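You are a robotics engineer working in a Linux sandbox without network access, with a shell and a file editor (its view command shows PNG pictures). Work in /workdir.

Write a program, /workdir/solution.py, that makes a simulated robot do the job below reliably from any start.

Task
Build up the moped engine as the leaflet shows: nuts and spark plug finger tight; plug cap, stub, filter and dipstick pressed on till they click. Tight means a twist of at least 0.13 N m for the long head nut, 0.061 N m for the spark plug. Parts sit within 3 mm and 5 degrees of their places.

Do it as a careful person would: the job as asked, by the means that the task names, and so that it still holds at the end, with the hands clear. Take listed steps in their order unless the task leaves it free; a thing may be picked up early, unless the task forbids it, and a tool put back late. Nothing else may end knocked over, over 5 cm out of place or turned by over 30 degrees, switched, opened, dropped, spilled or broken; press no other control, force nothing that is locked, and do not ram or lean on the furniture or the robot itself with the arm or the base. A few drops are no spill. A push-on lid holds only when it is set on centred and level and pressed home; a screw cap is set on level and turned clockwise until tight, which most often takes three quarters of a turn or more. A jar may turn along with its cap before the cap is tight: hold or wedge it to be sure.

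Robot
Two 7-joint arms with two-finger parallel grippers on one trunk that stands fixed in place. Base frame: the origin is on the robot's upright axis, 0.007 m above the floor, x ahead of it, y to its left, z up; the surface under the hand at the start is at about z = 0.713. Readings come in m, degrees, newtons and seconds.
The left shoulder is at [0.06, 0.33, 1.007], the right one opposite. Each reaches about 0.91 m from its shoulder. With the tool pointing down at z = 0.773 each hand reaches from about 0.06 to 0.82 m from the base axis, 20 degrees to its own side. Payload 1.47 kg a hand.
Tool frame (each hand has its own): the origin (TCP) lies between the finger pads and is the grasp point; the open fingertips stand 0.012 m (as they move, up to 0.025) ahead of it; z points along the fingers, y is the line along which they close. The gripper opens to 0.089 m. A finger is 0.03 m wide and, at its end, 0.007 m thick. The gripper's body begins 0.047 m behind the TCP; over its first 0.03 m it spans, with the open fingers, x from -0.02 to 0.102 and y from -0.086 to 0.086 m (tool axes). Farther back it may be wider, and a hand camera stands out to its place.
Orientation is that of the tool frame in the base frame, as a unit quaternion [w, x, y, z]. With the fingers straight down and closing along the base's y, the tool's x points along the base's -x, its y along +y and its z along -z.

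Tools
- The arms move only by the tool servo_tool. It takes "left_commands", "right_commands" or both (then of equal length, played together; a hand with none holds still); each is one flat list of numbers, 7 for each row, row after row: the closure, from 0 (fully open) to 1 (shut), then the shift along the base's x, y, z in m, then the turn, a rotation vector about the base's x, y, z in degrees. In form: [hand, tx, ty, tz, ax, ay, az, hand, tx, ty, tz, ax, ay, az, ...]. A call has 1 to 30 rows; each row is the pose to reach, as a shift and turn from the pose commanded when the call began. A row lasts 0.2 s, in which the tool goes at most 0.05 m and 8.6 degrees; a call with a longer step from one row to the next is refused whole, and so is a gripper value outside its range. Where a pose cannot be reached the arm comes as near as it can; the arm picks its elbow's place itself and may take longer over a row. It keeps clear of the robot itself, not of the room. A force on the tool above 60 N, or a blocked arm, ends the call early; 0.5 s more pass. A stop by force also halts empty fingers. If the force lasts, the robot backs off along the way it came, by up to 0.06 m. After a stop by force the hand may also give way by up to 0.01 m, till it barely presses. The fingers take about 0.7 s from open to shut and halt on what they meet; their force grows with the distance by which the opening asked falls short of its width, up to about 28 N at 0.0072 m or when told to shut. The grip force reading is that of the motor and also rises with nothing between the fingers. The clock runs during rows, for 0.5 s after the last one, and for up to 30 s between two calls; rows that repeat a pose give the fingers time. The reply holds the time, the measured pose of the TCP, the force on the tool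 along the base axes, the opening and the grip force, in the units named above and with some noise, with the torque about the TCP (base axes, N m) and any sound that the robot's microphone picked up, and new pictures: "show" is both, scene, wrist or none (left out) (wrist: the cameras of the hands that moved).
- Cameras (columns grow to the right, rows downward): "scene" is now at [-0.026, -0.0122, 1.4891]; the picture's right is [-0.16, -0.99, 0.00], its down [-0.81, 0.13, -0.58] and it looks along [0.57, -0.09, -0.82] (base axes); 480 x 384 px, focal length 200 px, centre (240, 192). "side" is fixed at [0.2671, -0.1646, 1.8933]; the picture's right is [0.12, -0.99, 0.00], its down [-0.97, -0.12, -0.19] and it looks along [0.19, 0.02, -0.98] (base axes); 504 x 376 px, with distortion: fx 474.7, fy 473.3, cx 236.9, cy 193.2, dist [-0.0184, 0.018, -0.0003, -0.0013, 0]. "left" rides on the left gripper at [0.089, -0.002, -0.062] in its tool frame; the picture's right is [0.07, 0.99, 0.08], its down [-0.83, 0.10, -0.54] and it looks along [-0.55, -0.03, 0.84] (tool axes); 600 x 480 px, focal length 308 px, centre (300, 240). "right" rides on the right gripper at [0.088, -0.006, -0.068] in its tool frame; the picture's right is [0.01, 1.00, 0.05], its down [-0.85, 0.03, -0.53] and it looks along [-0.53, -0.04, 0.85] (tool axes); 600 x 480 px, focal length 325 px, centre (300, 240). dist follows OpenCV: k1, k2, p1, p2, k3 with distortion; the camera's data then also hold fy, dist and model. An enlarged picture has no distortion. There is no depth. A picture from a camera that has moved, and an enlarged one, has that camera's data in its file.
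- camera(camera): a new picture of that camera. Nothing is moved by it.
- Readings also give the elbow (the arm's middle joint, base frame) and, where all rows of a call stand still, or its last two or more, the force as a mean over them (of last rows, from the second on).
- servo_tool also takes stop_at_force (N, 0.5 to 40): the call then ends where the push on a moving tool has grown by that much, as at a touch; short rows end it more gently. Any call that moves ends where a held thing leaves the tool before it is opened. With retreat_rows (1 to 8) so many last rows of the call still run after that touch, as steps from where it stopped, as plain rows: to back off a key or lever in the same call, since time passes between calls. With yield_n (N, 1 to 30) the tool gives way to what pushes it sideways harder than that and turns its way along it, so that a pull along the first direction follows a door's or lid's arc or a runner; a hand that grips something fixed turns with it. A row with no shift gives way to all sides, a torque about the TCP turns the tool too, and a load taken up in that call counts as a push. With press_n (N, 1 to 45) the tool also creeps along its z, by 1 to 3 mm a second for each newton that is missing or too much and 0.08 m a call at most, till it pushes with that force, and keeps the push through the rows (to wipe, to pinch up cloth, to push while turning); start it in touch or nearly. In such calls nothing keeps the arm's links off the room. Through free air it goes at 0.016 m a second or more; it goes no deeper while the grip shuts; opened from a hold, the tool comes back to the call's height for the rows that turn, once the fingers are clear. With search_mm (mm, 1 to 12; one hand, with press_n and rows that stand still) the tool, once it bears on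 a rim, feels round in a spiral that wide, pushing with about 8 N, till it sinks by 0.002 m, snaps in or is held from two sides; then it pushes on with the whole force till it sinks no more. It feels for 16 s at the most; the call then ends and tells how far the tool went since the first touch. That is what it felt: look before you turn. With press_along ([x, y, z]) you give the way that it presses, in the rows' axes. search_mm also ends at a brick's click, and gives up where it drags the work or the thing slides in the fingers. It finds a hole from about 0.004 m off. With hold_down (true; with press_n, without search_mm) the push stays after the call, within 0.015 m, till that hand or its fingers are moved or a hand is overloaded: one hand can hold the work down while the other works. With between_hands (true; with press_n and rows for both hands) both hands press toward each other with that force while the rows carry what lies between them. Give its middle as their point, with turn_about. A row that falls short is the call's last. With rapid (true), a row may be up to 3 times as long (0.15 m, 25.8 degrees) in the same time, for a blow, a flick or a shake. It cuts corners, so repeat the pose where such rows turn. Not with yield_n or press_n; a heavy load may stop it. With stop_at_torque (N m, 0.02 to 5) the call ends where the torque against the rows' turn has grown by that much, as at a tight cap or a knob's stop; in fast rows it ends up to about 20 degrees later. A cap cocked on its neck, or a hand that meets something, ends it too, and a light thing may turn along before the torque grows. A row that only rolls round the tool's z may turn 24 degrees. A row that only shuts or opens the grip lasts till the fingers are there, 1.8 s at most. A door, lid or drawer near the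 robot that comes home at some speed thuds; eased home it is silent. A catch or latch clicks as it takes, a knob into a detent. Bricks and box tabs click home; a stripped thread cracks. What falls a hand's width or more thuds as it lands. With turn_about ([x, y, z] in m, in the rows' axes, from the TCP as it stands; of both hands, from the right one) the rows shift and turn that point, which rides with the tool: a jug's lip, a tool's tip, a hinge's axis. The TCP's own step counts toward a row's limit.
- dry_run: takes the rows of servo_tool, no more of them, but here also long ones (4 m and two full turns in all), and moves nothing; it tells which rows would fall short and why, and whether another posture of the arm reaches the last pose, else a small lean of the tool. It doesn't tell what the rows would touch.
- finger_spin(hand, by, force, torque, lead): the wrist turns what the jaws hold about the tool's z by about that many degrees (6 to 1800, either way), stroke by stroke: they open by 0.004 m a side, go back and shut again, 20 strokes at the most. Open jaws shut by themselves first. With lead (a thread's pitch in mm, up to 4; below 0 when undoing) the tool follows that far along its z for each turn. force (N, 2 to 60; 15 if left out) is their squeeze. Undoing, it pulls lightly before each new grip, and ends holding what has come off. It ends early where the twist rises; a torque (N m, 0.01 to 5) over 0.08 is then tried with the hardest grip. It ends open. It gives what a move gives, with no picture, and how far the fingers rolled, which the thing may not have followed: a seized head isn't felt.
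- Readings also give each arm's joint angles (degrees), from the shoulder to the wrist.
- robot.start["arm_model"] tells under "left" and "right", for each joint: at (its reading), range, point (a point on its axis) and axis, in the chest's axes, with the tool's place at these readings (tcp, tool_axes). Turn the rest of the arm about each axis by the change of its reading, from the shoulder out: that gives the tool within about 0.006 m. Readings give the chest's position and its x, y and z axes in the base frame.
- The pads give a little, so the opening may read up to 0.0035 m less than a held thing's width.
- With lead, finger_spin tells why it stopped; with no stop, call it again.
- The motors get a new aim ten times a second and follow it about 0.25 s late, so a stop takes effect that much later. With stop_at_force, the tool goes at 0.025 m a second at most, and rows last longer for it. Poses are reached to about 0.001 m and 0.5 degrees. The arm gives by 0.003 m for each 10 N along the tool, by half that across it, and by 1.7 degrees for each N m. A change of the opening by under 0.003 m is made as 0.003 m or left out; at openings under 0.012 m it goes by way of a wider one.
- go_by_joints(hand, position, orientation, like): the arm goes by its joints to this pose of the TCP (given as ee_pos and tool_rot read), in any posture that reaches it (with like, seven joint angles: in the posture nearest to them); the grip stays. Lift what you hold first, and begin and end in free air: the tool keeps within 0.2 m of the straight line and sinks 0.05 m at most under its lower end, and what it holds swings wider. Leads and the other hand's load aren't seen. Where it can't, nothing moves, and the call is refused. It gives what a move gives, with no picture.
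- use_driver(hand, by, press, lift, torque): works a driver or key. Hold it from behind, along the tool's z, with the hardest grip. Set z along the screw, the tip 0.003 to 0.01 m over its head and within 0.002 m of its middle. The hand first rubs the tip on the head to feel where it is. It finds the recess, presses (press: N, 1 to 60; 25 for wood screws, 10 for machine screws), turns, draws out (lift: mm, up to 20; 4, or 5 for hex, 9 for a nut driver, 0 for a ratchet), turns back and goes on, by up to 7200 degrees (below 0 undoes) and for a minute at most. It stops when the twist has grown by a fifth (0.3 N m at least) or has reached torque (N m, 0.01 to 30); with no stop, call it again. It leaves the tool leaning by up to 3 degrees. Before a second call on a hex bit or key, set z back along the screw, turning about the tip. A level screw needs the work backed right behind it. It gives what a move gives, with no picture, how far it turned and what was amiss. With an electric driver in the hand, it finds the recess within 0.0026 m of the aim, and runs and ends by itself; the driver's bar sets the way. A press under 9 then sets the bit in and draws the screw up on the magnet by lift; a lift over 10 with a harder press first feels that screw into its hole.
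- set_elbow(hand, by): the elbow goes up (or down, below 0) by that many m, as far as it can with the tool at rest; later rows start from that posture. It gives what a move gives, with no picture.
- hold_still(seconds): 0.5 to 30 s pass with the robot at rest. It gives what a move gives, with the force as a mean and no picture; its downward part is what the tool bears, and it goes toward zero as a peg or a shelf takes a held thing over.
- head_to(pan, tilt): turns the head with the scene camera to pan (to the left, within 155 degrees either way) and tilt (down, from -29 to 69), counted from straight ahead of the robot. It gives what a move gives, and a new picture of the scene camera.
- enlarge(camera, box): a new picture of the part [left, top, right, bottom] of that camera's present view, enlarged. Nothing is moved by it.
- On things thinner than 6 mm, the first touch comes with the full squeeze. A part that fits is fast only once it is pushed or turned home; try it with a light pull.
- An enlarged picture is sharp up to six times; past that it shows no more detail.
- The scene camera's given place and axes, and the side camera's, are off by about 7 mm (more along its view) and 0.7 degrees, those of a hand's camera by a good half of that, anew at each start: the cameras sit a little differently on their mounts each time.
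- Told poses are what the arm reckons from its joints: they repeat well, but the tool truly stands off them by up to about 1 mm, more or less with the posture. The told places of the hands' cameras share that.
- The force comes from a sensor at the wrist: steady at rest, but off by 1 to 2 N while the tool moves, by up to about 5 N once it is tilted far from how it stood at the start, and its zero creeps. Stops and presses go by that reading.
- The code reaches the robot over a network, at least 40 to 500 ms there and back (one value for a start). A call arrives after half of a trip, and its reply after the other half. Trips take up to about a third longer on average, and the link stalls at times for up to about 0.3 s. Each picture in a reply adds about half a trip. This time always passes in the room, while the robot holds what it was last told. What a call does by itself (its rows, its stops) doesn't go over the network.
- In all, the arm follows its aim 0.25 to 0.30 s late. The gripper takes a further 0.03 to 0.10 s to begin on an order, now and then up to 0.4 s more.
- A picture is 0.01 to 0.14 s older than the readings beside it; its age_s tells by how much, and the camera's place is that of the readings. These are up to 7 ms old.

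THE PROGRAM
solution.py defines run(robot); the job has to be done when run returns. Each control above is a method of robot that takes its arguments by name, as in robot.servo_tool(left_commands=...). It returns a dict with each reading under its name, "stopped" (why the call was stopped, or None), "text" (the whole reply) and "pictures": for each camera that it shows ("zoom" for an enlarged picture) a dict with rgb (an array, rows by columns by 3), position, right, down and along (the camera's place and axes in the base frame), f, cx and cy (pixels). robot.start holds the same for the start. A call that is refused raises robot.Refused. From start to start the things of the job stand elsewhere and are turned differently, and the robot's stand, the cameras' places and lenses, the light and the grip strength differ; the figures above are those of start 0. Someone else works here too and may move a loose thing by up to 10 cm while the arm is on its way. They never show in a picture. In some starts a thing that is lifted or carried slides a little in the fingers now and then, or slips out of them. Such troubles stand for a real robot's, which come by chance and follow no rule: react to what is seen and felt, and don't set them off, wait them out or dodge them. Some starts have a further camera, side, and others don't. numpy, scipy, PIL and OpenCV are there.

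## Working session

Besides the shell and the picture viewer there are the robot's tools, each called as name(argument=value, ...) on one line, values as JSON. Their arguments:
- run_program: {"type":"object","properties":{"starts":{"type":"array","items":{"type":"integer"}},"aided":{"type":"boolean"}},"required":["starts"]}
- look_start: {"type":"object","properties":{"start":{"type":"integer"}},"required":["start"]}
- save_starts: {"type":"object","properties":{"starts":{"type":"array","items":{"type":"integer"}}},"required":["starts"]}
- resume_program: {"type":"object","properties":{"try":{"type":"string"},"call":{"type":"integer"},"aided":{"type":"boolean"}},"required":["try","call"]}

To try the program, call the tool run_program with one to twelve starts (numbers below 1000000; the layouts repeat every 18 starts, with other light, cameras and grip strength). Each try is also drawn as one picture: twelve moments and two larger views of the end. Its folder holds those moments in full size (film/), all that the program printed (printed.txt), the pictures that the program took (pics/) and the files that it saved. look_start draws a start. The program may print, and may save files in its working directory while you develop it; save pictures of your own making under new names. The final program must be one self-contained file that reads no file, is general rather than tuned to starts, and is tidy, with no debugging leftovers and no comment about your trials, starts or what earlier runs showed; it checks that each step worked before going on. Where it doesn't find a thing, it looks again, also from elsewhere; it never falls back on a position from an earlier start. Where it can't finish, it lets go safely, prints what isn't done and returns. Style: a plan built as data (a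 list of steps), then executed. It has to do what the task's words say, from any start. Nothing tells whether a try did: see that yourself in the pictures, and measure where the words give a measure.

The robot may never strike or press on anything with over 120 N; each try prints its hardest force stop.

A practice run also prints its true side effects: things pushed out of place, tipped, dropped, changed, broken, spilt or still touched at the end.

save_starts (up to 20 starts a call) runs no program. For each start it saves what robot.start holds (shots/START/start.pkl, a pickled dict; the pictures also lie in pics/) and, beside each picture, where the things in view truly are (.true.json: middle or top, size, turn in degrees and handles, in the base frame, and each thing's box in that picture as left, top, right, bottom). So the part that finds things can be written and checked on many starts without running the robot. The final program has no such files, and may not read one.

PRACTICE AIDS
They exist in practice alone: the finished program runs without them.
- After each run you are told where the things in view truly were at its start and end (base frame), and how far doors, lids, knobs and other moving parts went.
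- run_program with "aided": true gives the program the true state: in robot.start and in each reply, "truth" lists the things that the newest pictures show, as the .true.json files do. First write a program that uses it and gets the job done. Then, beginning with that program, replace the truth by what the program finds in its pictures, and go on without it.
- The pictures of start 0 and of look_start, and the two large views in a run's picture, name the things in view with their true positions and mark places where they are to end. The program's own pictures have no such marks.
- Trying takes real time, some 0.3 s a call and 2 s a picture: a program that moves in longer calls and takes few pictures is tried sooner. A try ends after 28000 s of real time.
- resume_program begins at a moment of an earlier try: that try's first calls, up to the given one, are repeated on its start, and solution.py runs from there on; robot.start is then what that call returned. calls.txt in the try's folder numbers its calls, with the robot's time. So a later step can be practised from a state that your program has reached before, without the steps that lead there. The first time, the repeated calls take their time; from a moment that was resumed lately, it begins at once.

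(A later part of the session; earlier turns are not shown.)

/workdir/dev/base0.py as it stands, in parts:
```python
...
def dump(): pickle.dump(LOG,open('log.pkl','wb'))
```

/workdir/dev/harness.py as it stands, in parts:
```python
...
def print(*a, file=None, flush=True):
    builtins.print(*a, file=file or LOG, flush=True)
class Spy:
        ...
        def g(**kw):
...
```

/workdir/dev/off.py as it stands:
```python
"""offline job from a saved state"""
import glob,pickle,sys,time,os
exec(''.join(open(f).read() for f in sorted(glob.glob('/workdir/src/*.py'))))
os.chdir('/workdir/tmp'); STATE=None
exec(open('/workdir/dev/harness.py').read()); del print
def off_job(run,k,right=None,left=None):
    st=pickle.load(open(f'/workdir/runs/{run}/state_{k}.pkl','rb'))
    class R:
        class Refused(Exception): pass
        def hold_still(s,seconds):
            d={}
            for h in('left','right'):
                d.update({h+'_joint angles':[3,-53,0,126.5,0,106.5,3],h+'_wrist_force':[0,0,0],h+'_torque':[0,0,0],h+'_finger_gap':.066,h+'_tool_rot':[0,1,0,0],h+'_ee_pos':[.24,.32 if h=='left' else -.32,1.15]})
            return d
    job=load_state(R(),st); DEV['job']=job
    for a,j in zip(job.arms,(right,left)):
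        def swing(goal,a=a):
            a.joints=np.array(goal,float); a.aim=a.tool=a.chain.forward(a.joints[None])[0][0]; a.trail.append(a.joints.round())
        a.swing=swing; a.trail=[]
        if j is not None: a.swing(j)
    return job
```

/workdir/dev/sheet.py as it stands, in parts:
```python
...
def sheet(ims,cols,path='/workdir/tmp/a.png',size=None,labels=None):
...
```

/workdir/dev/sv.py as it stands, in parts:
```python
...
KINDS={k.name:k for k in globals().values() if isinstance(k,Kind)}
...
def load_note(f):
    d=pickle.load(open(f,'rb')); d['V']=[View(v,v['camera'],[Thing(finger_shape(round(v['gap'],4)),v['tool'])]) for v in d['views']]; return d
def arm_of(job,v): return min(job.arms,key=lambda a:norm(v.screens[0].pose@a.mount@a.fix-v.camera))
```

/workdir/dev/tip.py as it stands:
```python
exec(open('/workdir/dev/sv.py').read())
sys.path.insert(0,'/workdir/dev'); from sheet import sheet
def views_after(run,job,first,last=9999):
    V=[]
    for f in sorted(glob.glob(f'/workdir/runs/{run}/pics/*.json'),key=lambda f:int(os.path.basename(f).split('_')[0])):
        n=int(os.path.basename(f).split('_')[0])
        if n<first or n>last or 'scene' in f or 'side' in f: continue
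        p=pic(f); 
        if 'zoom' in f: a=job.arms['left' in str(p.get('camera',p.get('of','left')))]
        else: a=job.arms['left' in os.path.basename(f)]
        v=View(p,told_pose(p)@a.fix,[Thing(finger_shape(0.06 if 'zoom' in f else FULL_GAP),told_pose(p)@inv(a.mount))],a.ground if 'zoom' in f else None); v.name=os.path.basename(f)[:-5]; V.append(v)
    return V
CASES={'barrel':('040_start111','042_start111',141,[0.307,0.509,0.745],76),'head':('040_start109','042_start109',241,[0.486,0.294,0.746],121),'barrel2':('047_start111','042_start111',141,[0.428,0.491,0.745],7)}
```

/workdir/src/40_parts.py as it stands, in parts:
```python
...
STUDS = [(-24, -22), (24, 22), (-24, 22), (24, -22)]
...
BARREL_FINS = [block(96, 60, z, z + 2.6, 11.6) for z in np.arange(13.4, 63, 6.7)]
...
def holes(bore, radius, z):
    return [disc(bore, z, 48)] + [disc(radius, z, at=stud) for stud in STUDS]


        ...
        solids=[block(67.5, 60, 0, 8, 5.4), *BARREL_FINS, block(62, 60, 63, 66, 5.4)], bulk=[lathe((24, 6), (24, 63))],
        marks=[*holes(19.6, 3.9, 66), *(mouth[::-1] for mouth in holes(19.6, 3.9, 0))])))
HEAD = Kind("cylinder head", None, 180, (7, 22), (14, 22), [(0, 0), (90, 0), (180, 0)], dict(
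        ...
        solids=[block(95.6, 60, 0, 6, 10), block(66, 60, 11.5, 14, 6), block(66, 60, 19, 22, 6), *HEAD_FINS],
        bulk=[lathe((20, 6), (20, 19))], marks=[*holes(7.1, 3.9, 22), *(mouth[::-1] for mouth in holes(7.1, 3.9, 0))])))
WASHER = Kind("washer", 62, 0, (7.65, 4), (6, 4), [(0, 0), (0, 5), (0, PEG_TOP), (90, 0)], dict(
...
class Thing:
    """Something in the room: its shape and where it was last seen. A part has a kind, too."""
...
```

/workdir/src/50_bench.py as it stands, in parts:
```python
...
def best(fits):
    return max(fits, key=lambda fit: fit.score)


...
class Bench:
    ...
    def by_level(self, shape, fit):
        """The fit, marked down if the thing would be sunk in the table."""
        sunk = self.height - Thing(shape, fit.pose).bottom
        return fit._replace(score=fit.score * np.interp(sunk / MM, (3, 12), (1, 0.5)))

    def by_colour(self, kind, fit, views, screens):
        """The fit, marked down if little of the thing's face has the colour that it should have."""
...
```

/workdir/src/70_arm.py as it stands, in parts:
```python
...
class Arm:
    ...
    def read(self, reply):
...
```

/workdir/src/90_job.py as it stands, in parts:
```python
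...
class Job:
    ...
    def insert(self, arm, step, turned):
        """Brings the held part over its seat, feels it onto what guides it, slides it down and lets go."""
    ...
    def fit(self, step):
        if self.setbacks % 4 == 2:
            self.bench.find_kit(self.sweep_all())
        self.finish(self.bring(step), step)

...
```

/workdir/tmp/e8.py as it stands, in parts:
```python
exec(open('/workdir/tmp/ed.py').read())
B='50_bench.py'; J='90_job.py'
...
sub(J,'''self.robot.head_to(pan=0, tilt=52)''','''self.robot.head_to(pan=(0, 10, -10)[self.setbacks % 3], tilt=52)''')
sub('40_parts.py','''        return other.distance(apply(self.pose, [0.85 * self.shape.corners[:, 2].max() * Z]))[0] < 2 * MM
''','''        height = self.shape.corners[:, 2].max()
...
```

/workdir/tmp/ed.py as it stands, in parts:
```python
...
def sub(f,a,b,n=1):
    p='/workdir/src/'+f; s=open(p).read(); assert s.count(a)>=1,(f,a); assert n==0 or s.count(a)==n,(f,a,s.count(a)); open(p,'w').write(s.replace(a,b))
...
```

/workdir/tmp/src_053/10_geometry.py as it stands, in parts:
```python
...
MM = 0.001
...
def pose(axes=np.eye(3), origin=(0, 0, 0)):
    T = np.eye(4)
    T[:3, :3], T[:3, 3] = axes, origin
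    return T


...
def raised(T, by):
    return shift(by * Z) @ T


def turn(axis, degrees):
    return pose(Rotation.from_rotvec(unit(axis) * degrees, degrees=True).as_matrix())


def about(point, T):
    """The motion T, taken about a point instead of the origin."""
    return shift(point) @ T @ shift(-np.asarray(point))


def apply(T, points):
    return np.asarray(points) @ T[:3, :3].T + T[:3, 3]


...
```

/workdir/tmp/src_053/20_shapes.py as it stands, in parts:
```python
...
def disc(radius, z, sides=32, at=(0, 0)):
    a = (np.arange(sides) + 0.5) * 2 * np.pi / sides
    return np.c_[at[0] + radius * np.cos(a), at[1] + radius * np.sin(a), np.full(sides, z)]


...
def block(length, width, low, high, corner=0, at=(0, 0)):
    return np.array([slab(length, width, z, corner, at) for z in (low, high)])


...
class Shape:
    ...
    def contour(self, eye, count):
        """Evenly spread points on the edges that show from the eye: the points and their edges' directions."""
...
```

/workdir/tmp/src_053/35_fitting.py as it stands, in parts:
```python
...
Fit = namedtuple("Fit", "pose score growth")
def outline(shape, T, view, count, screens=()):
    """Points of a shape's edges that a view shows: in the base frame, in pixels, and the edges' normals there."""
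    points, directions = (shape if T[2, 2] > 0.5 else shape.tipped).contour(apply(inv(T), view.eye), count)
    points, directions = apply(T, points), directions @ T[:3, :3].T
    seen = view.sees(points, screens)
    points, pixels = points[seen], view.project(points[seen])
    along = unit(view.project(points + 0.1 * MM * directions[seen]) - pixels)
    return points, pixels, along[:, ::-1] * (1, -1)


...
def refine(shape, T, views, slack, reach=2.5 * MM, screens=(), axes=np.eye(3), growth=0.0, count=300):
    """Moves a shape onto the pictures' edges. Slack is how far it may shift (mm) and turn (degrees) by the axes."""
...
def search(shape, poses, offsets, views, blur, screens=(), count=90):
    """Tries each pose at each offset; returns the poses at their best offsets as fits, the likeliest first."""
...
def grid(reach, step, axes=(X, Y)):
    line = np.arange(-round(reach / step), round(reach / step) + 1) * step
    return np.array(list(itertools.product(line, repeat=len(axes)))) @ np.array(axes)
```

```bash
cd /workdir && cat dev/harness.py | head -90; cat dev/t_leads.py dev/t_rekit.py; ls runs | sed 's/_start.*//' | uniq -c | tr '\n' ' '; df -h . | tail -1
```

```text
import pickle, base64, zlib, time, traceback, io
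np.set_printoptions(suppress=True, linewidth=200, precision=4)
DEV = dict(n=0, t=0, k=0, t0=time.time())
import builtins
LOG = open('log.txt', 'w')
def print(*a, file=None, flush=True):
    builtins.print(*a, file=file or LOG, flush=True)
class Spy:
    def __init__(self, robot): self._r = robot; self.start = robot.start; self.Refused = robot.Refused; self.log = open('spy.txt', 'w')
    def __getattr__(self, name):
        f = getattr(self._r, name)
        def g(**kw):
            DEV['n'] += 1
            try: r = f(**kw)
            except self._r.Refused as ex:
                print(f"  [{DEV['n']}] {name} REFUSED {ex}", np.round(kw.get('like', 0)), [a.joints.round() for a in DEV['job'].arms]); DEV['n'] -= 1; raise
            DEV['t'] = r.get('time_s', DEV['t']); DEV['truth'] = r.get('truth') or DEV.get('truth')
            h = kw.get('hand') or ('left' if 'left_commands' in kw else 'right')
            short = {k: (np.round(v[-7:], 4).tolist(), len(v) // 7) if k.endswith('commands') else np.round(v, 3).tolist() if isinstance(v, list) else v for k, v in kw.items()}
            std = ('text', 'pictures', 'truth', 'time_s', 'chest position', 'chest axes', 'head pan, tilt')
            extra = {k: v for k, v in r.items() if k not in std and not k.startswith(('left_', 'right_', 'stopped ')) and 'joints allow' not in k and k != 'stops so far' and v is not None}
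            own = {k[len(h) + 1:]: v for k, v in r.items() if k.startswith(h + '_') and 'elbow' not in k}
            print(DEV['n'], DEV['t'], name, short, '->', own, extra, file=self.log, flush=True)
            if name not in ('camera', 'enlarge', 'head_to') and extra: print(f"  [{DEV['n']}]", ' | '.join(f"{'' if k == 'stopped' else k + ': '}{str(v).split('; the commanded')[0]}" for k, v in extra.items()).replace('the force on the tool changed by as much as was asked', 'F').replace('stopped in ', '').replace('it sank and bears again, or is held from two sides', 'SANK').replace(f'the {h} tool went since the first touch', 'went').replace('the twist at the wrist rose to the torque asked for', 'TIGHT'))
            if name == 'go_by_joints' and abs(np.array(kw['like']) - own['joint angles']).max() > 12: print('  POSTURE', short['like'], own['joint angles'])
            return r
        return g
def note(tag, thing, fit, views, frame=np.eye(4), screens=None):
    DEV['k'] += 1; name = f"n{DEV['n']:04d}_{DEV['k']:03d}_{tag}"
    if fit is not None:
        d = (apply(fit.pose, thing.shape.middle) - thing.middle) @ frame[:3, :3] / MM
        print(f"  {name} {fit.score:.2f}", d.round(1), (turn_between(thing.pose, fit.pose) @ frame[:3, :3]).round(1) if tag == 'grip' else round(angle(fit.pose[:3, 2], Z), 1) if tag == 'after' else '')
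    v = views[-1]; im = np.ascontiguousarray(v.rgb).copy()
    for T, col in ((thing.pose, (255, 0, 255)),) + (((fit.pose, (0, 255, 0)),) if fit is not None else ()):
        for u, w in outline(thing.shape, T, v, 2500 if thing.kind is None else 400, DEV['job'].bench.things(thing) if screens is None else screens)[1]: im[int(w), int(u)] = col
    cv2.imwrite(name + '.jpg', im[..., ::-1], [1, 92])
    pickle.dump(dict(tag=tag, kind=thing.kind and thing.kind.name, pose=thing.pose, fit=fit and tuple(fit), frame=frame, size=DEV['job'].bench.size,
                     things=[(t.kind and t.kind.name, t.pose) for t in DEV['job'].bench.things(thing)], engine=DEV['job'].bench.engine.pose, truth=DEV.get('truth'), mounted=[(t.kind.name, t.pose) for t in DEV['job'].bench.mounted],
                     views=[dict(rgb=x.rgb, f=x.f, cx=x.centre[0], cy=x.centre[1], camera=x.camera, tool=x.screens[0].pose, gap=2 * abs(x.screens[0].shape.corners[:8, 1]).min()) for x in views]), open(name + '.pkl', 'wb'))
def save_state(job, tag):
    b = job.bench
    def th(t, drawing): return (t.shape.radius / Shape(**drawing).radius, t.pose)
    st = dict(grounds=[a.ground for a in job.arms], parked=[a.parked for a in job.arms], sightings=b.sightings, size=b.size, table=b.table.pose, engine=b.engine.pose, surveyed=b.surveyed, leaflet=th(b.leaflet, LEAFLET), parts=[(p.kind.name, *th(p, p.kind.drawing)) for p in b.parts],
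              mounted=[b.parts.index(p) for p in job.bench.mounted], arms=[(a.mount, a.fix, a.closure, a.eye, a.lens['f'], vars(a.chain)) for a in job.arms], n=DEV['n'])
    pickle.dump(st, open(f'state_{tag}.pkl', 'wb'))
def load_state(robot, st):
    K = {k.name: k for k in globals().values() if isinstance(k, Kind)}
    job = Job.__new__(Job); job.robot = robot; b = job.bench = Bench(); b.size = st['size']; b.surveyed = st.get('surveyed', st['engine'])
    b.table, b.walls = Thing(Shape(**TABLE, size=MM), st['table']), Thing(Shape(**WALLS, size=MM), st['table'])
    b.engine, b.leaflet = Thing(Shape(**ENGINE, size=b.size), st['engine']), Thing(Shape(**LEAFLET, size=st['leaflet'][0]), st['leaflet'][1])
    b.parts = [Thing(Shape(**K[n].drawing, size=s), T, K[n]) for n, s, T in st['parts']]
    job.bench.mounted = [b.parts[k] for k in st['mounted']]; job.arms = []; DEV['n'] = st['n']; r = robot.hold_still(seconds=0.5)
    for name, (mount, fix, cl, eye, f, chain) in zip(('right', 'left'), st['arms']):
        a = Arm.__new__(Arm); a.robot, a.bench, a.name, a.side = robot, b, name, 1 if name == 'left' else -1
        a.chain = Chain.__new__(Chain); vars(a.chain).update(chain); a.read(r); a.lens = dict(rgb=np.zeros((480, 600, 3), 'u1'), f=f, cx=300, cy=240)
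        a.mounts, a.fix, a.eye, a.closure, a.held, a.grip = [mount] * 20, fix, eye, cl, None, None; a.aim = a.tool; a.ground = st.get("grounds", [None] * 2)[len(job.arms)]; a.parked = st['parked'][len(job.arms)] if 'parked' in st else a.bulk(); job.arms.append(a)
    job.arms[0].other, job.arms[1].other = job.arms[::-1]
    job.last, job.setbacks, job.rest, job.searched = job.arms[0], 0, None, []; b.sightings = st.get('sightings', {}); b.racks = [p for p in b.parts if p.is_rack]
    return job
def begin(robot):
    robot = Spy(robot)
    if STATE: job = DEV['job'] = load_state(robot, pickle.loads(zlib.decompress(base64.b64decode(STATE))))
    else:
        job = DEV['job'] = Job(robot); job.persist(job.survey); save_state(job, 0)
        print('survey', DEV['n'], DEV['t'], round(job.bench.size / MM, 3), job.bench.engine.pose[:3, 3], len(job.bench.parts))
    return job
def steps(job, upto=99):
    for k in range(len(job.bench.mounted), min(upto, len(PLAN))):
        print(f"STEP {k} {PLAN[k].kind.name} call {DEV['n']} t {DEV['t']} real {time.time() - DEV['t0']:.0f}", flush=True)
        try: job.persist(job.fit, PLAN[k])
        except Trouble as ex:
            print('TROUBLE', ex, [f.name for f in traceback.extract_tb(ex.__traceback__)]); return False
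        except Exception:
            print('CRASH', traceback.format_exc()); return False
        save_state(job, k + 1)
    for arm in (job.last, job.last.other): arm.park()
    print('DONE', DEV['n'], DEV['t'])
    return True
import fcntl, ctypes, os
cv2.setNumThreads(1)
def _gate(first, last):
    f0, f1 = getattr(Bench, first), getattr(Job, last)
    def a(*args):
        if not DEV.get('lock'): DEV['lock'] = open(f'/tmp/gate{os.getpid() // 7 % 3}', 'w'); fcntl.flock(DEV['lock'], fcntl.LOCK_EX)
        return f0(*args)
    def b(*args):
        try: return f1(*args)
        finally: View.blurred_edges.cache_clear(); ctypes.CDLL('libc.so.6').malloc_trim(0); DEV.get('lock') and DEV.pop('lock').close()
    setattr(Bench, first, a); setattr(Job, last, b)
_gate('find_engine', 'survey')
"""t_leads.py run kindname k x y first last: leads in the look-rounds and sweeps of a run"""
exec(open('/workdir/dev/tip.py').read())
def groups(run,job,first,last):
    G=[[]]
    for v in views_after(run,job,first,last):
        if 'zoom' in v.name: G.append([])
        else: G[-1].append(v)
    return [g for g in G if len(g)>1]
def leads_of(run,k,xy,first,last,show=0):
    job=off_job(run,k); b=job.bench; kind=PLAN[k].kind; b.parts.remove(b.all_of(kind)[0]); shape=b.shape(kind); ims=[]
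    for views in groups(run,job,first,last):
        t=time.time(); F=b.find(kind,views,2,b.things())
        print(' ',views[0].name,len(views),round(time.time()-t,1),[f"{f.score:.2f}{'*' if norm(apply(f.pose,shape.middle)[:2]-xy)<0.03 else ''}{f.pose[2,:3].round().astype(int)}" for f in F[:4]],flush=True)
        for f in F[:2]:
            if norm(apply(f.pose,shape.middle)[:2]-xy)>0.03 and f.score>0.35:
                v=clearest(views,apply(f.pose,shape.corners[::9]),b.things(),1)[0]; im=v.rgb.copy()
                for u,w in outline(shape,f.pose,v,900,b.things())[1]: im[int(w),int(u)]=(0,255,0)
                ims.append(im)
    return ims
if __name__=='__main__':
    C=[('049_start22',1,(0.575,0.298),116,300),('049_start29',1,(0.42,0.39),119,131),('049_start20',3,(0.546,0.175),239,410),('049_start24',3,(0.846,0.446),236,252)]
    ims=[]
    for c in C[int(sys.argv[1])::int(sys.argv[2])]: print(c[0]); ims+=leads_of(*c)
    if ims: sheet(ims[:6],3,size=(600,480))
exec(open('/workdir/dev/t_leads.py').read().split("if __name__")[0])
def plan_view(b,views):
    cells=b.cells(1.5*MM)+0.01*Z; tot=0;w=1e-3
    for v in views:
        m=v.flatten((1-v.cover(v.screens+b.fixtures)).astype(np.float32),cells)*((cells-v.eye)@v.camera[:3,2]>0); tot=tot+v.flatten(v.smooth,cells)*m[...,None]; w=w+m
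    im=np.ascontiguousarray((1.5*tot/w[...,None]).clip(0,255).astype('u1'))
    for p in b.things(*b.fixtures):
        c=(apply(inv(b.table.pose)@p.pose,p.shape.corners)[:,:2]+(.35,.6))/1.5e-3
        cv2.polylines(im,[cv2.convexHull(c[:,::-1].astype(np.int32))],True,(0,255,0)); cv2.putText(im,p.kind.name.split()[-1][:5],tuple(c[:,::-1].max(0).astype(int).tolist()),0,.4,(255,255,0))
    return im
def job_at(run,k):
    job=off_job(run,k); b=job.bench
    b.mounted=[p for p in b.mounted if p.bottom>b.height+.05]; b.parts=[p for p in b.parts if p in b.mounted or b.engine.distance(p.middle[None])[0]>0]; return job
if __name__=='__main__':
    ims=[]
    for run,k,first in eval(sys.argv[1]):
        job=job_at(run,k); b=job.bench; views=[g for g in groups(run,job,first,first+250) if len(g)>12][0]
        t=time.time(); b.find_kit(views); print(run,views[0].name,len(views),round(time.time()-t),len(b.parts)); ims.append(plan_view(b,views))
    sheet(ims,2,size=(800,467))
      1 002       1 003       1 005       1 006       1 007       3 008      12 009       6 010       2 011       1 012       2 013       3 014       1 015       1 016       1 017       1 018       1 019       1 020       3 021       1 022       1 023       1 024       6 025       2 026       9 027       1 028       9 029       1 030       1 031       2 032       1 033       1 034       9 035       1 036       1 037       9 038       1 039       8 040       1 041       3 042       1 043       1 044       1 045       1 046       1 047       1 048       6 049       6 050       6 051       1 052       5 053      10 054       6 056 /dev/vda        252G   22G   60G  27% /
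```

```bash
cd /workdir && sed -n '/^class Shape/,$p' src/20_shapes.py; sed -n '/^def edge_field/,/^def /p;/^def tones_of/,/^def /p' src/30_views.py | head -50
```

```text
class Shape:
    """Solids whose edges show, bulk that only hides and blocks, and flat marks such as the mouths of holes.

    A shape of which other edges show once it has tipped over has a second drawing for that.
    """

    def __init__(self, solids=(), bulk=(), marks=(), tipped=None, size=1.0):
        self.tipped = Shape(**tipped, size=size) if tipped else self
        solids, bulk, marks = ([size * s for s in group] for group in (solids, bulk, marks))
        edges = [e for s in solids for e in self.solid_edges(s)] + [self.mark_edges(m) for m in marks]
        edges = np.concatenate([np.stack(e, -2).reshape(-1, 4, 3) for e in edges] + [np.zeros((0, 4, 3))])
        self.tail, self.head, self.one_side, self.other_side = edges.transpose(1, 0, 2)
        bend = angle(self.one_side, self.other_side)
        self.is_mark = np.arange(len(edges)) >= len(edges) - sum(map(len, marks))
        self.is_crease = (bend > 38) | self.is_mark
        self.pieces = [s[i:i + 2] for s in solids + bulk for i in range(len(s) - 1)
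                       if norm(s[i].mean(0) - s[i + 1].mean(0)) > 1e-5]
        self.corners = np.concatenate([p.reshape(-1, 3) for p in self.pieces])
        self.middle = (self.corners.min(0) + self.corners.max(0)) / 2
        self.radius = norm(self.corners - self.middle, axis=1).max()

    @staticmethod
    def faces(solid):
        """Outward normals of the bottom, of each band of sides, and of the top."""
        ahead = np.roll(solid, -1, 1) - solid
        up = np.broadcast_to(unit(np.cross(solid[0], ahead[0]).sum(0)), solid[:1].shape)
        return np.concatenate([-up, unit(np.cross(ahead[:-1], np.diff(solid, axis=0))), up])

    def solid_edges(self, solid):
        faces = self.faces(solid)
        return [(solid, np.roll(solid, -1, 1), faces[:-1], faces[1:]),
                (solid[:-1], solid[1:], np.roll(faces[1:-1], 1, 1), faces[1:-1])]

    def mark_edges(self, ring):
        up = self.faces(ring[None])[-1]
        return ring, np.roll(ring, -1, 0), up, up

    @cached_property
    def planes(self):
        normals, offsets = [], []
        for piece in self.pieces:
            bottom, sides, top = self.faces(piece)
            normals.append(np.r_[bottom[:1], sides, top[:1]])
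            offsets.append(np.sum(normals[-1] * np.r_[piece[0, :1], piece[0], piece[1, :1]], 1))
        return np.concatenate(normals), np.concatenate(offsets), np.cumsum([0] + [len(n) for n in normals[:-1]])

    @cached_property
    def boxes(self):
        """Each piece wrapped in a box with rounded corners: its centre, axes, half sizes and corner radius."""
        boxes = []
        for piece in self.pieces:
            across, up = unit(piece[0, 0] - piece[0, -1]), unit(piece[1].mean(0) - piece[0].mean(0))
            centre, axes = piece.mean((0, 1)), np.c_[np.cross(across, up), across, up]
            extent = abs((piece.reshape(-1, 3) - centre) @ axes)
            corner = (extent.max(0)[:2].sum() - extent[:, :2].sum(1).max()) / (2 - np.sqrt(2))
            boxes.append((centre, axes, extent.max(0), corner))
        return boxes

    def distance(self, points):
        least = np.full(len(points), np.inf)
        for centre, axes, half, corner in self.boxes:
            x, y, z = (abs((points - centre) @ axes) - half).T
            least = np.minimum(least, beyond_corner(beyond_corner(x + corner, y + corner) - corner, z))
        return least

    def hides(self, points, eye, margin=-0.12 * MM):
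        """Which of the points lie in or behind the shape, grown by the margin, as seen from the eye."""
        hidden = norm(np.cross(self.middle - eye, unit(points - eye)), axis=1) < self.radius + margin
        if not hidden.any():
            return hidden
        normals, offsets, firsts = self.planes
        outside = points[hidden] @ normals.T - offsets - margin
        rate = (eye - points[hidden]) @ normals.T
        crossing = -outside / np.where(abs(rate) < 1e-12, 1e-12, rate)
        enters = np.maximum.reduceat(np.where(rate < 0, crossing, 0), firsts, axis=1)
        leaves = np.minimum.reduceat(np.where(rate >= 0, crossing, 1), firsts, axis=1)
        hidden[hidden] = (np.maximum(enters, 0) < leaves).any(1)
        return hidden

    def contour(self, eye, count):
        """Evenly spread points on the edges that show from the eye: the points and their edges' directions."""
        sight = eye - self.tail
        one, other = np.sum(self.one_side * sight, 1) > 0, np.sum(self.other_side * sight, 1) > 0
        span = self.head - self.tail
        length = norm(np.cross(span, unit(sight)), axis=1) * ((one != other) | (one & self.is_crease))
        length *= 1 + self.is_mark
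        ends = np.cumsum(length + 1e-15)
        along = (np.arange(count) + 0.5) / count * ends[-1]
        edge = np.searchsorted(ends, along)
        points = self.head[edge] - span[edge] * ((ends[edge] - along) / (length[edge] + 1e-15))[:, None]
        seen = ~self.hides(points, eye)
        return points[seen], unit(span[edge[seen]])


def tones_of(colours):
    """Lightness and two colour differences, scaled so that an edge counts alike in light and shade."""
    return np.log(colours + 40) @ np.float32([[1 / 3, 1.3, 0.5], [1 / 3, -1.3, 0.5], [1 / 3, 0, -1]])


def edge_field(tones, grain=0.008):
def edge_field(tones, grain=0.008):
    """Edge direction as a doubled angle, of length 1 on a clear edge and near 0 on plain ground."""
    du, dv = (cv2.Scharr(tones, cv2.CV_32F, *order, scale=1 / 32) for order in ((1, 0), (0, 1)))
    uu, vv, uv = (cv2.transform(product, np.ones((1, 3))) for product in (du * du, dv * dv, du * dv))
    power = uu + vv + max(9 * np.median((uu + vv)[::4, ::4]), grain ** 2)
    return np.dstack([(uu - vv) / power, 2 * uv / power])


class View:
    """A picture, its camera's pose, the things that ride in front of that camera, and the bare table's tones."""

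    def __init__(self, picture, camera, screens=(), ground=None):
        self.rgb, self.f, self.centre = picture["rgb"], picture["f"], np.array([picture["cx"], picture["cy"]])
        self.size = np.array(self.rgb.shape[1::-1])
        self.camera, self.screens, self.ground = camera, list(screens), ground

    @property
    def eye(self):
        return self.camera[:3, 3]

    @property
    def lens(self):
        """Takes an offset from the eye to homogeneous array indices."""
        return self.camera[:3, :3] @ [[self.f, 0, 0], [0, self.f, 0], [*self.centre - 0.5, 1]]

    def project(self, points):
        local = (points - self.eye) @ self.camera[:3, :3]
        return self.centre + self.f * local[..., :2] / np.maximum(local[..., 2:], 1e-3)

    def rays(self, pixels):
        return unit(np.c_[(pixels - self.centre) / self.f, np.ones(len(pixels))]) @ self.camera[:3, :3].T

    def pixel_size(self, point):
        return max((point - self.eye) @ self.camera[:3, 2], 1e-3) / self.f

    def sees(self, points, screens=()):
        pixels = self.project(points)
        seen = ((pixels > 2) & (pixels < self.size - 2)).all(1)
        for group, margin in ((self.screens, 0.6 * MM), (screens, -0.4 * MM)):
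            for thing in group:
                seen[seen] = ~thing.hides(points[seen], self.eye, margin)
        return seen

    def cover(self, things):
```

```bash
cd /workdir && export OMP_NUM_THREADS=1 && cat > dev/t_lean.py <<'E'
exec(open('/workdir/dev/sv.py').read())
sys.path.insert(0,'/workdir/dev'); from sheet import sheet
def leaning(b,kind,fit,views):
    shape=b.shape(kind); step=np.clip(shape.radius/25,1.2*MM,2.4*MM); middle=apply(fit.pose,shape.middle)
    poses=[about(middle,turn(axis,by))@fit.pose for axis in fit.pose[:3,:3].T if abs(axis[2])<0.8 for by in range(-48,49,6)]
    poses=[raised(T,b.height-Thing(shape,T).bottom) for T in poses]
    offsets=np.concatenate([grid(shape.radius/2,step)+z*MM*Z for z in range(-3,13,3)])
    fits=search(shape,poses,offsets,views,0.7*step,b.fixtures,100)
    for count,kept in ((120,8),(400,3),(400,1)):
        fits=[refine(shape,f.pose,views,(3,3,2,4,4,8),2*step,b.fixtures,count=count) for f in sorted(fits,key=lambda f:-f.score)[:kept]]
        fits=[b.by_colour(kind,b.by_level(shape,f),views,b.fixtures) for f in fits]
    return best(fits)
if __name__=='__main__':
  ims=[];L=[]
  for run in sys.argv[2:]:
    for f in sorted(glob.glob(f'/workdir/runs/{run}/n*again.pkl')):
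        d=pickle.load(open(f,'rb'))
        if d['kind'] in('cylinder barrel','cylinder head') and 0.3<d['fit'][1]<0.62:
            d=load_note(f); job=off_job(run,len(d['mounted'])); b=job.bench; kind=KINDS[d['kind']]
            for v in d['V']: v.ground=arm_of(job,v).ground
            t=time.time(); g=leaning(b,kind,Fit(*d['fit']),d['V'])
            print(run[-3:],f[-19:-14],f"{d['fit'][1]:.2f}->{g.score:.2f}",g.pose[2,:3].round(2),round((Thing(b.shape(kind),g.pose).bottom-b.height)/MM),round(time.time()-t),end='; ',flush=True)
            v=d['V'][-1]; im=v.rgb.copy()
            for u,w in outline(b.shape(kind),g.pose,v,900)[1]: im[int(w):int(w)+2,int(u):int(u)+2]=(0,255,0)
            ims.append(im); L.append(f"{run[-2:]} {f[-18:-14]} {d['fit'][1]:.2f}>{g.score:.2f}")
  pickle.dump((ims,L),open(sys.argv[1],'wb'))
E
(python dev/t_lean.py l1.pkl 056_start22 056_start29 056_start31 > tmp/o1 &  python dev/t_lean.py l2.pkl 056_start20 056_start124 > tmp/o2; wait); cat tmp/o1 tmp/o2; python - <<'E'
import pickle,sys; sys.path.insert(0,'/workdir/dev'); from sheet import sheet
a,b=[pickle.load(open(f'/workdir/tmp/l{k}.pkl','rb')) for k in (1,2)]
sheet(a[0]+b[0],8,size=(240,192),labels=a[1]+b[1])
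E
```

```text
t22 n0166 0.48->0.73 [-0.73  0.68 -0.  ] 3 1; t22 n0181 0.51->0.76 [-0.72 -0.69  0.  ] 1 1; t22 n0240 0.39->0.77 [ 0.73  0.69 -0.  ] 1 1; t22 n0277 0.30->0.79 [0.73 0.69 0.01] 1 1; t22 n0283 0.42->0.82 [ 0.73  0.69 -0.  ] 1 1; t22 n0370 0.34->0.52 [-0.25  0.02 -0.97] -6 1; t22 n0377 0.35->0.17 [-0.06 -0.34 -0.94] 6 1; t22 n0435 0.36->0.41 [-0.11  0.75  0.66] -1 1; t22 n0468 0.32->0.31 [-0.37  0.93 -0.04] -6 1; t22 n0475 0.40->0.61 [0.7  0.71 0.07] -2 1; t22 n0579 0.33->0.77 [ 0.73  0.69 -0.  ] 3 1; t22 n0603 0.38->0.76 [ 0.72  0.69 -0.  ] 1 1; t22 n0657 0.35->0.61 [-0.73  0.69  0.  ] 3 1; t29 n0112 0.34->0.21 [ 0.04  0.85 -0.53] -5 1; t29 n0330 0.61->0.61 [-0. -0. -1.] 1 1; t29 n0349 0.60->0.60 [ 0.02 -0.01 -1.  ] -1 1; t31 n0235 0.39->0.40 [-0.06 -0.07 -1.  ] 20 1; t31 n0338 0.30->0.33 [ 0.06 -0.11 -0.99] -4 1; t31 n0477 0.41->0.42 [ 0.05 -0.13 -0.99] -2 1; t31 n0484 0.37->0.32 [-0.03  0.13 -0.99] -2 1; t31 n0562 0.37->0.28 [ 0.06  0.26 -0.96] -7 0; t20 n0175 0.35->0.38 [-0.02  1.    0.01] -1 1; t20 n0204 0.39->0.00 [-0.37 -0.04 -0.93] 3 1; t20 n0250 0.45->0.47 [-0.01  1.   -0.04] -2 1; t20 n0289 0.40->0.41 [ 0.03  1.   -0.01] -3 1; t20 n0381 0.46->0.35 [-0.15  0.99  0.01] -8 1; t20 n0395 0.36->0.37 [ 0.02 -0.16 -0.99] -3 1; t20 n0446 0.42->0.36 [-0.1   0.99 -0.  ] -5 1; t20 n0468 0.39->0.38 [ 0.03 -0.17 -0.99] -9 1; t20 n0529 0.42->0.41 [-0.01  1.   -0.09] -4 1; t20 n0588 0.37->0.32 [-0.07  0.99 -0.08] -7 1; t20 n0605 0.34->0.36 [-0.09  1.   -0.01] -4 1; t20 n0668 0.37->0.32 [-0.4   0.92  0.01] -5 1; 124 n0132 0.50->0.50 [-0. -0. -1.] 0 1; 124 n0193 0.54->0.54 [ 0. -0. -1.] 1 1; 124 n0254 0.56->0.56 [-0.  0. -1.] 1 1; 124 n0274 0.55->0.55 [ 0.   -0.01 -1.  ] 1 1; 124 n0296 0.55->0.58 [-0.01 -0.09 -1.  ] -2 1; 124 n0316 0.41->0.45 [-0.02  0.   -1.  ] -2 1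; 124 n0334 0.52->0.52 [-0.36  0.02 -0.93] -3 1; 124 n0407 0.36->0.37 [-0.05 -0.15 -0.99] -2 1; 124 n0424 0.39->0.39 [ 0.03  0.04 -1.  ] 9 1; 
```

View /workdir/tmp/a.png

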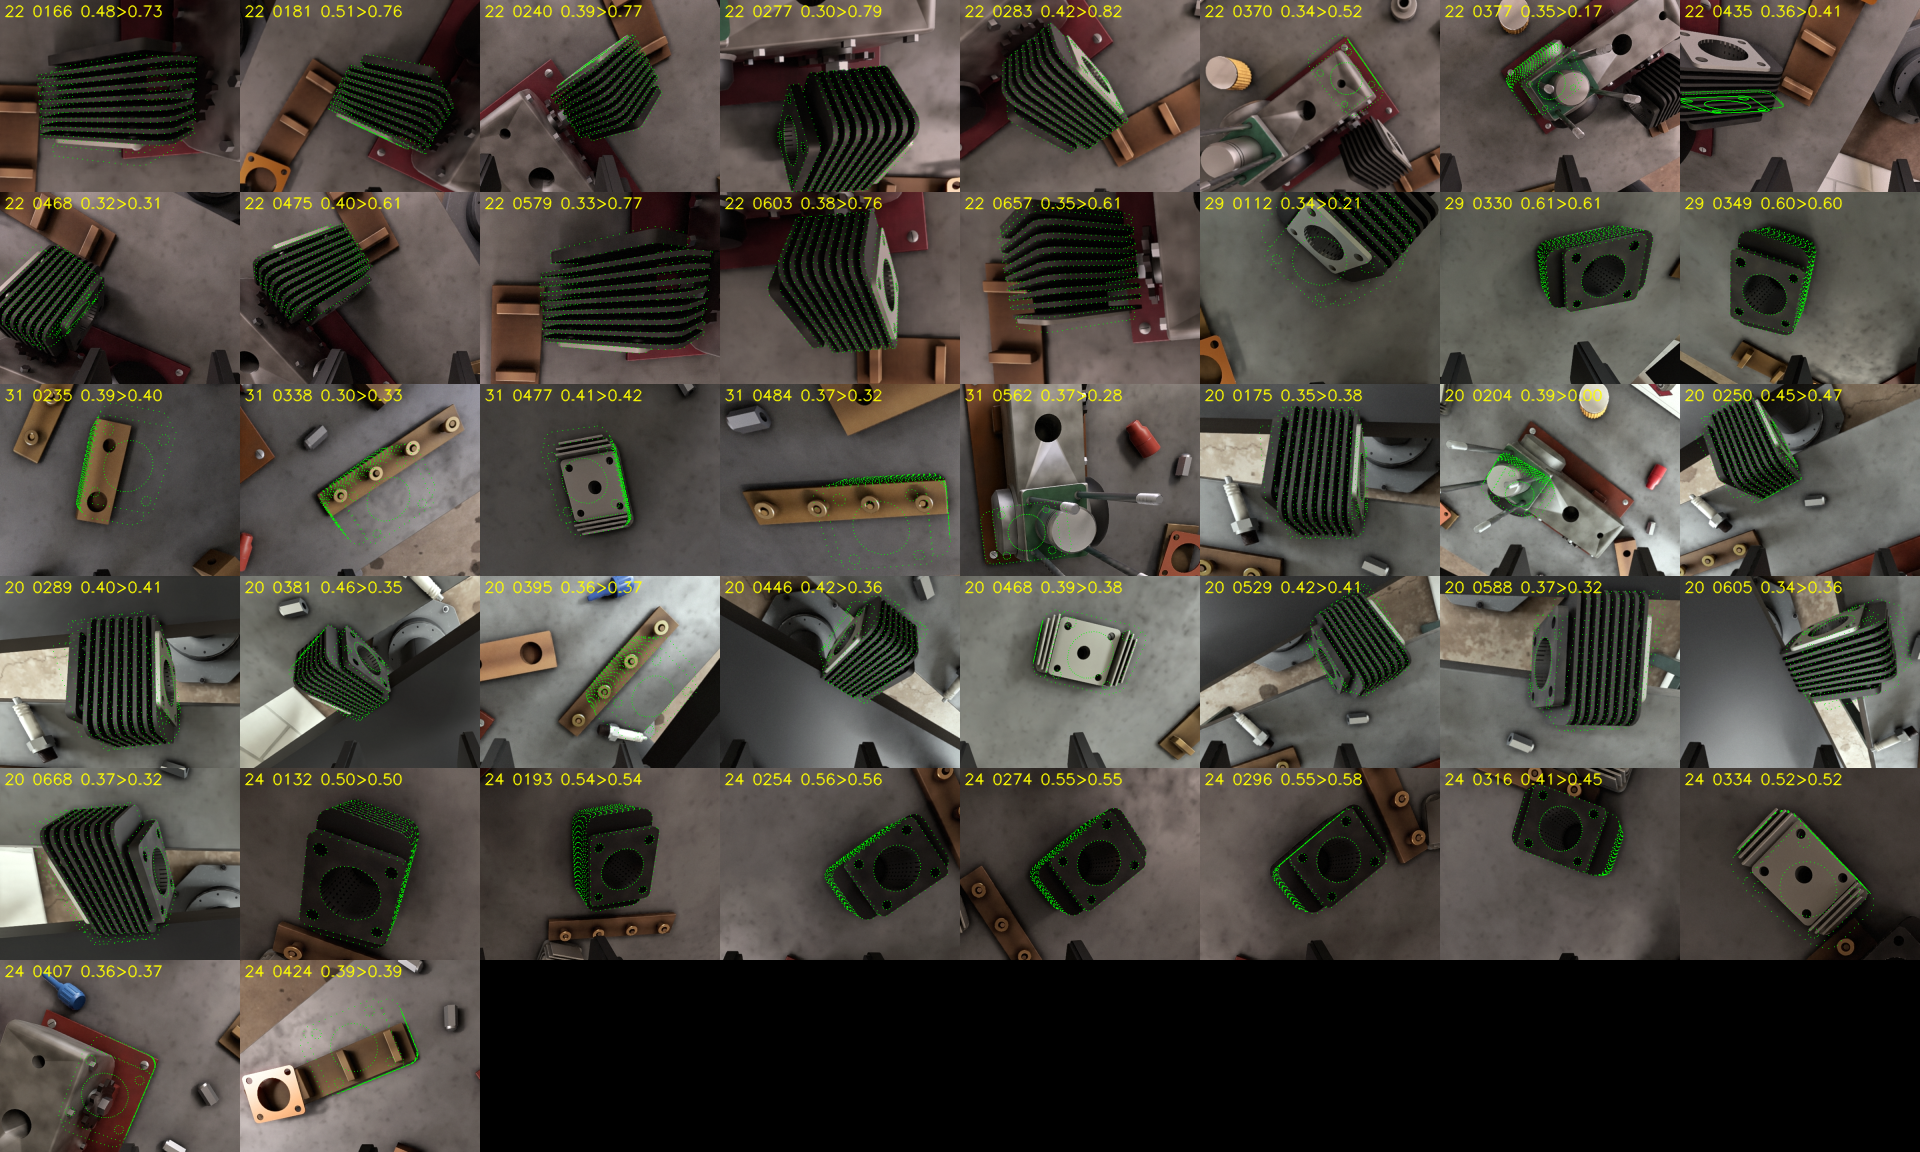

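```bash
cd /workdir && export OMP_NUM_THREADS=1 && cp -r src tmp/src_056 && cat tmp/ed.py && cat > tmp/e1.py <<'E'
exec(open('/workdir/tmp/ed.py').read())
sub('20_shapes.py','''    A shape of which other edges show once it has tipped over has a second drawing for that.''','''    A shape of which other edges show once it has tipped over has a second drawing for that, which may have a third.''')
sub('35_fitting.py','''    points, directions = (shape if T[2, 2] > 0.5 else shape.tipped).contour(apply(inv(T), view.eye), count)
''','''    drawn = (shape, shape.tipped, shape.tipped.tipped)[round(1 - T[2, 2])]
    points, directions = drawn.contour(apply(inv(T), view.eye), count)
''')
sub('40_parts.py','''        marks=[*holes(19.6, 3.9, 66), *(mouth[::-1] for mouth in holes(19.6, 3.9, 0))])))''','''        marks=[*holes(19.6, 3.9, 66), *holes(19.6, 3.9, 0)], tipped=dict(
            solids=[block(67.5, 60, 0, 8, 5.4), BARREL_FINS[0]], bulk=[block(95, 59.5, 16, 63, 12)],
            marks=holes(19.6, 3.9, 0)))))''')
sub('40_parts.py','''*(mouth[::-1] for mouth in holes(7.1, 3.9, 0))]''','''*holes(7.1, 3.9, 0)]''')
sub('40_parts.py','''    return [disc(bore, z, 48)] + [disc(radius, z, at=stud) for stud in STUDS]''','''    """The mouths of a bore and of the holes for the studs; those at a part's foot face down."""
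    return [mouth[::1 if z else -1] for mouth in (disc(bore, z, 48), *(disc(radius, z, at=stud) for stud in STUDS))]''')
E
python tmp/e1.py
sed -i 's/for z in range(-3,13,3)/for z in range(-18,13,3)/; s/b.by_level(shape,f)/f._replace(score=f.score*np.interp(-b.table.distance(apply(f.pose,shape.corners)).min()\/MM,(3,12),(1,.5)))/' dev/t_lean.py
(python dev/t_lean.py l1.pkl 056_start22 056_start29 056_start31 > tmp/o1 &  python dev/t_lean.py l2.pkl 056_start20 056_start124 > tmp/o2; wait); cat tmp/o1 tmp/o2 | sed -E 's/ +/ /g; s/ [01];/;/g'
```

```text
import re
def sub(f,a,b,n=1):
    p='/workdir/src/'+f; s=open(p).read(); assert s.count(a)>=1,(f,a); assert n==0 or s.count(a)==n,(f,a,s.count(a)); open(p,'w').write(s.replace(a,b))
def cut(f,a,b,new):
    p='/workdir/src/'+f; s=open(p).read(); i=s.index(a); j=s.index(b,i) if b else len(s); open(p,'w').write(s[:i]+new+s[j:])
t22 n0166 0.48->0.73 [-0.73 0.68 -0. ] 3; t22 n0181 0.51->0.76 [-0.72 -0.69 0. ] 1; t22 n0240 0.39->0.77 [ 0.73 0.69 -0. ] 1; t22 n0277 0.30->0.79 [0.73 0.69 0.01] 1; t22 n0283 0.42->0.82 [ 0.73 0.69 -0. ] 1; t22 n0370 0.34->0.41 [-0.05 -0.46 -0.89] 1; t22 n0377 0.35->0.41 [-0.3 0.02 -0.95] 22; t22 n0435 0.36->0.27 [-0.15 0.73 0.66] -15; t22 n0468 0.32->0.19 [-0.06 0.97 -0.25] -18; t22 n0475 0.40->0.56 [0.67 0.74 0.06] -2; t22 n0579 0.33->0.77 [ 0.73 0.69 -0. ] 3; t22 n0603 0.38->0.46 [ 0.49 0.87 -0.02] -1; t22 n0657 0.35->0.24 [ 0.16 0.99 -0. ] -9; t29 n0112 0.34->0.21 [0.03 0.95 0.31] -16; t29 n0330 0.61->0.84 [ 0.01 0. -1. ] 0; t29 n0349 0.60->0.80 [ 0.01 0. -1. ] 0; t31 n0235 0.39->0.09 [-0.03 0.7 -0.71] -17; t31 n0338 0.30->0.12 [ 0.33 0.07 -0.94] -5; t31 n0477 0.41->0.24 [ 0.06 -0.15 -0.99] -33; t31 n0484 0.37->0.19 [-0.45 0.09 -0.89] 2; t31 n0562 0.37->0.36 [-0.67 -0. -0.75] -4; t20 n0175 0.35->0.71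 [-0.43 0.9 -0.04] -19; t20 n0204 0.39->0.21 [-0.72 -0.03 -0.7 ] 6; t20 n0250 0.45->0.78 [-0.44 0.9 -0.04] -20; t20 n0289 0.40->0.77 [-0.44 0.9 -0.05] -21; t20 n0381 0.46->0.59 [-0.51 0.86 -0. ] -22; t20 n0395 0.36->0.19 [ 0.06 -0.26 -0.96] 12; t20 n0446 0.42->0.54 [ 0.43 0.9 -0.01] -15; t20 n0468 0.39->0.20 [-0.06 0.03 -1. ] -24; t20 n0529 0.42->0.80 [-0.46 0.89 -0.04] -22; t20 n0588 0.37->0.81 [-0.45 0.89 -0.03] -23; t20 n0605 0.34->0.83 [-0.45 0.89 -0.04] -23; t20 n0668 0.37->0.79 [-0.46 0.89 -0.04] -23; 124 n0132 0.50->0.69 [-0.01 0. -1. ] 0; 124 n0193 0.54->0.75 [-0.01 -0.01 -1. ] 0; 124 n0254 0.56->0.76 [-0.01 -0. -1. ] 0; 124 n0274 0.55->0.78 [ 0.01 -0. -1. ] 1; 124 n0296 0.55->0.72 [-0.01 -0. -1. ] 1; 124 n0316 0.41->0.54 [ 0.02 0.04 -1. ] -2; 124 n0334 0.52->0.22 [-0.09 0.02 -1. ] -29; 124 n0407 0.36->0.22 [-0.11 0.57 -0.81] 8; 124 n0424 0.39->0.12 [ 0.07 -0.72 -0.69] -22; 
```

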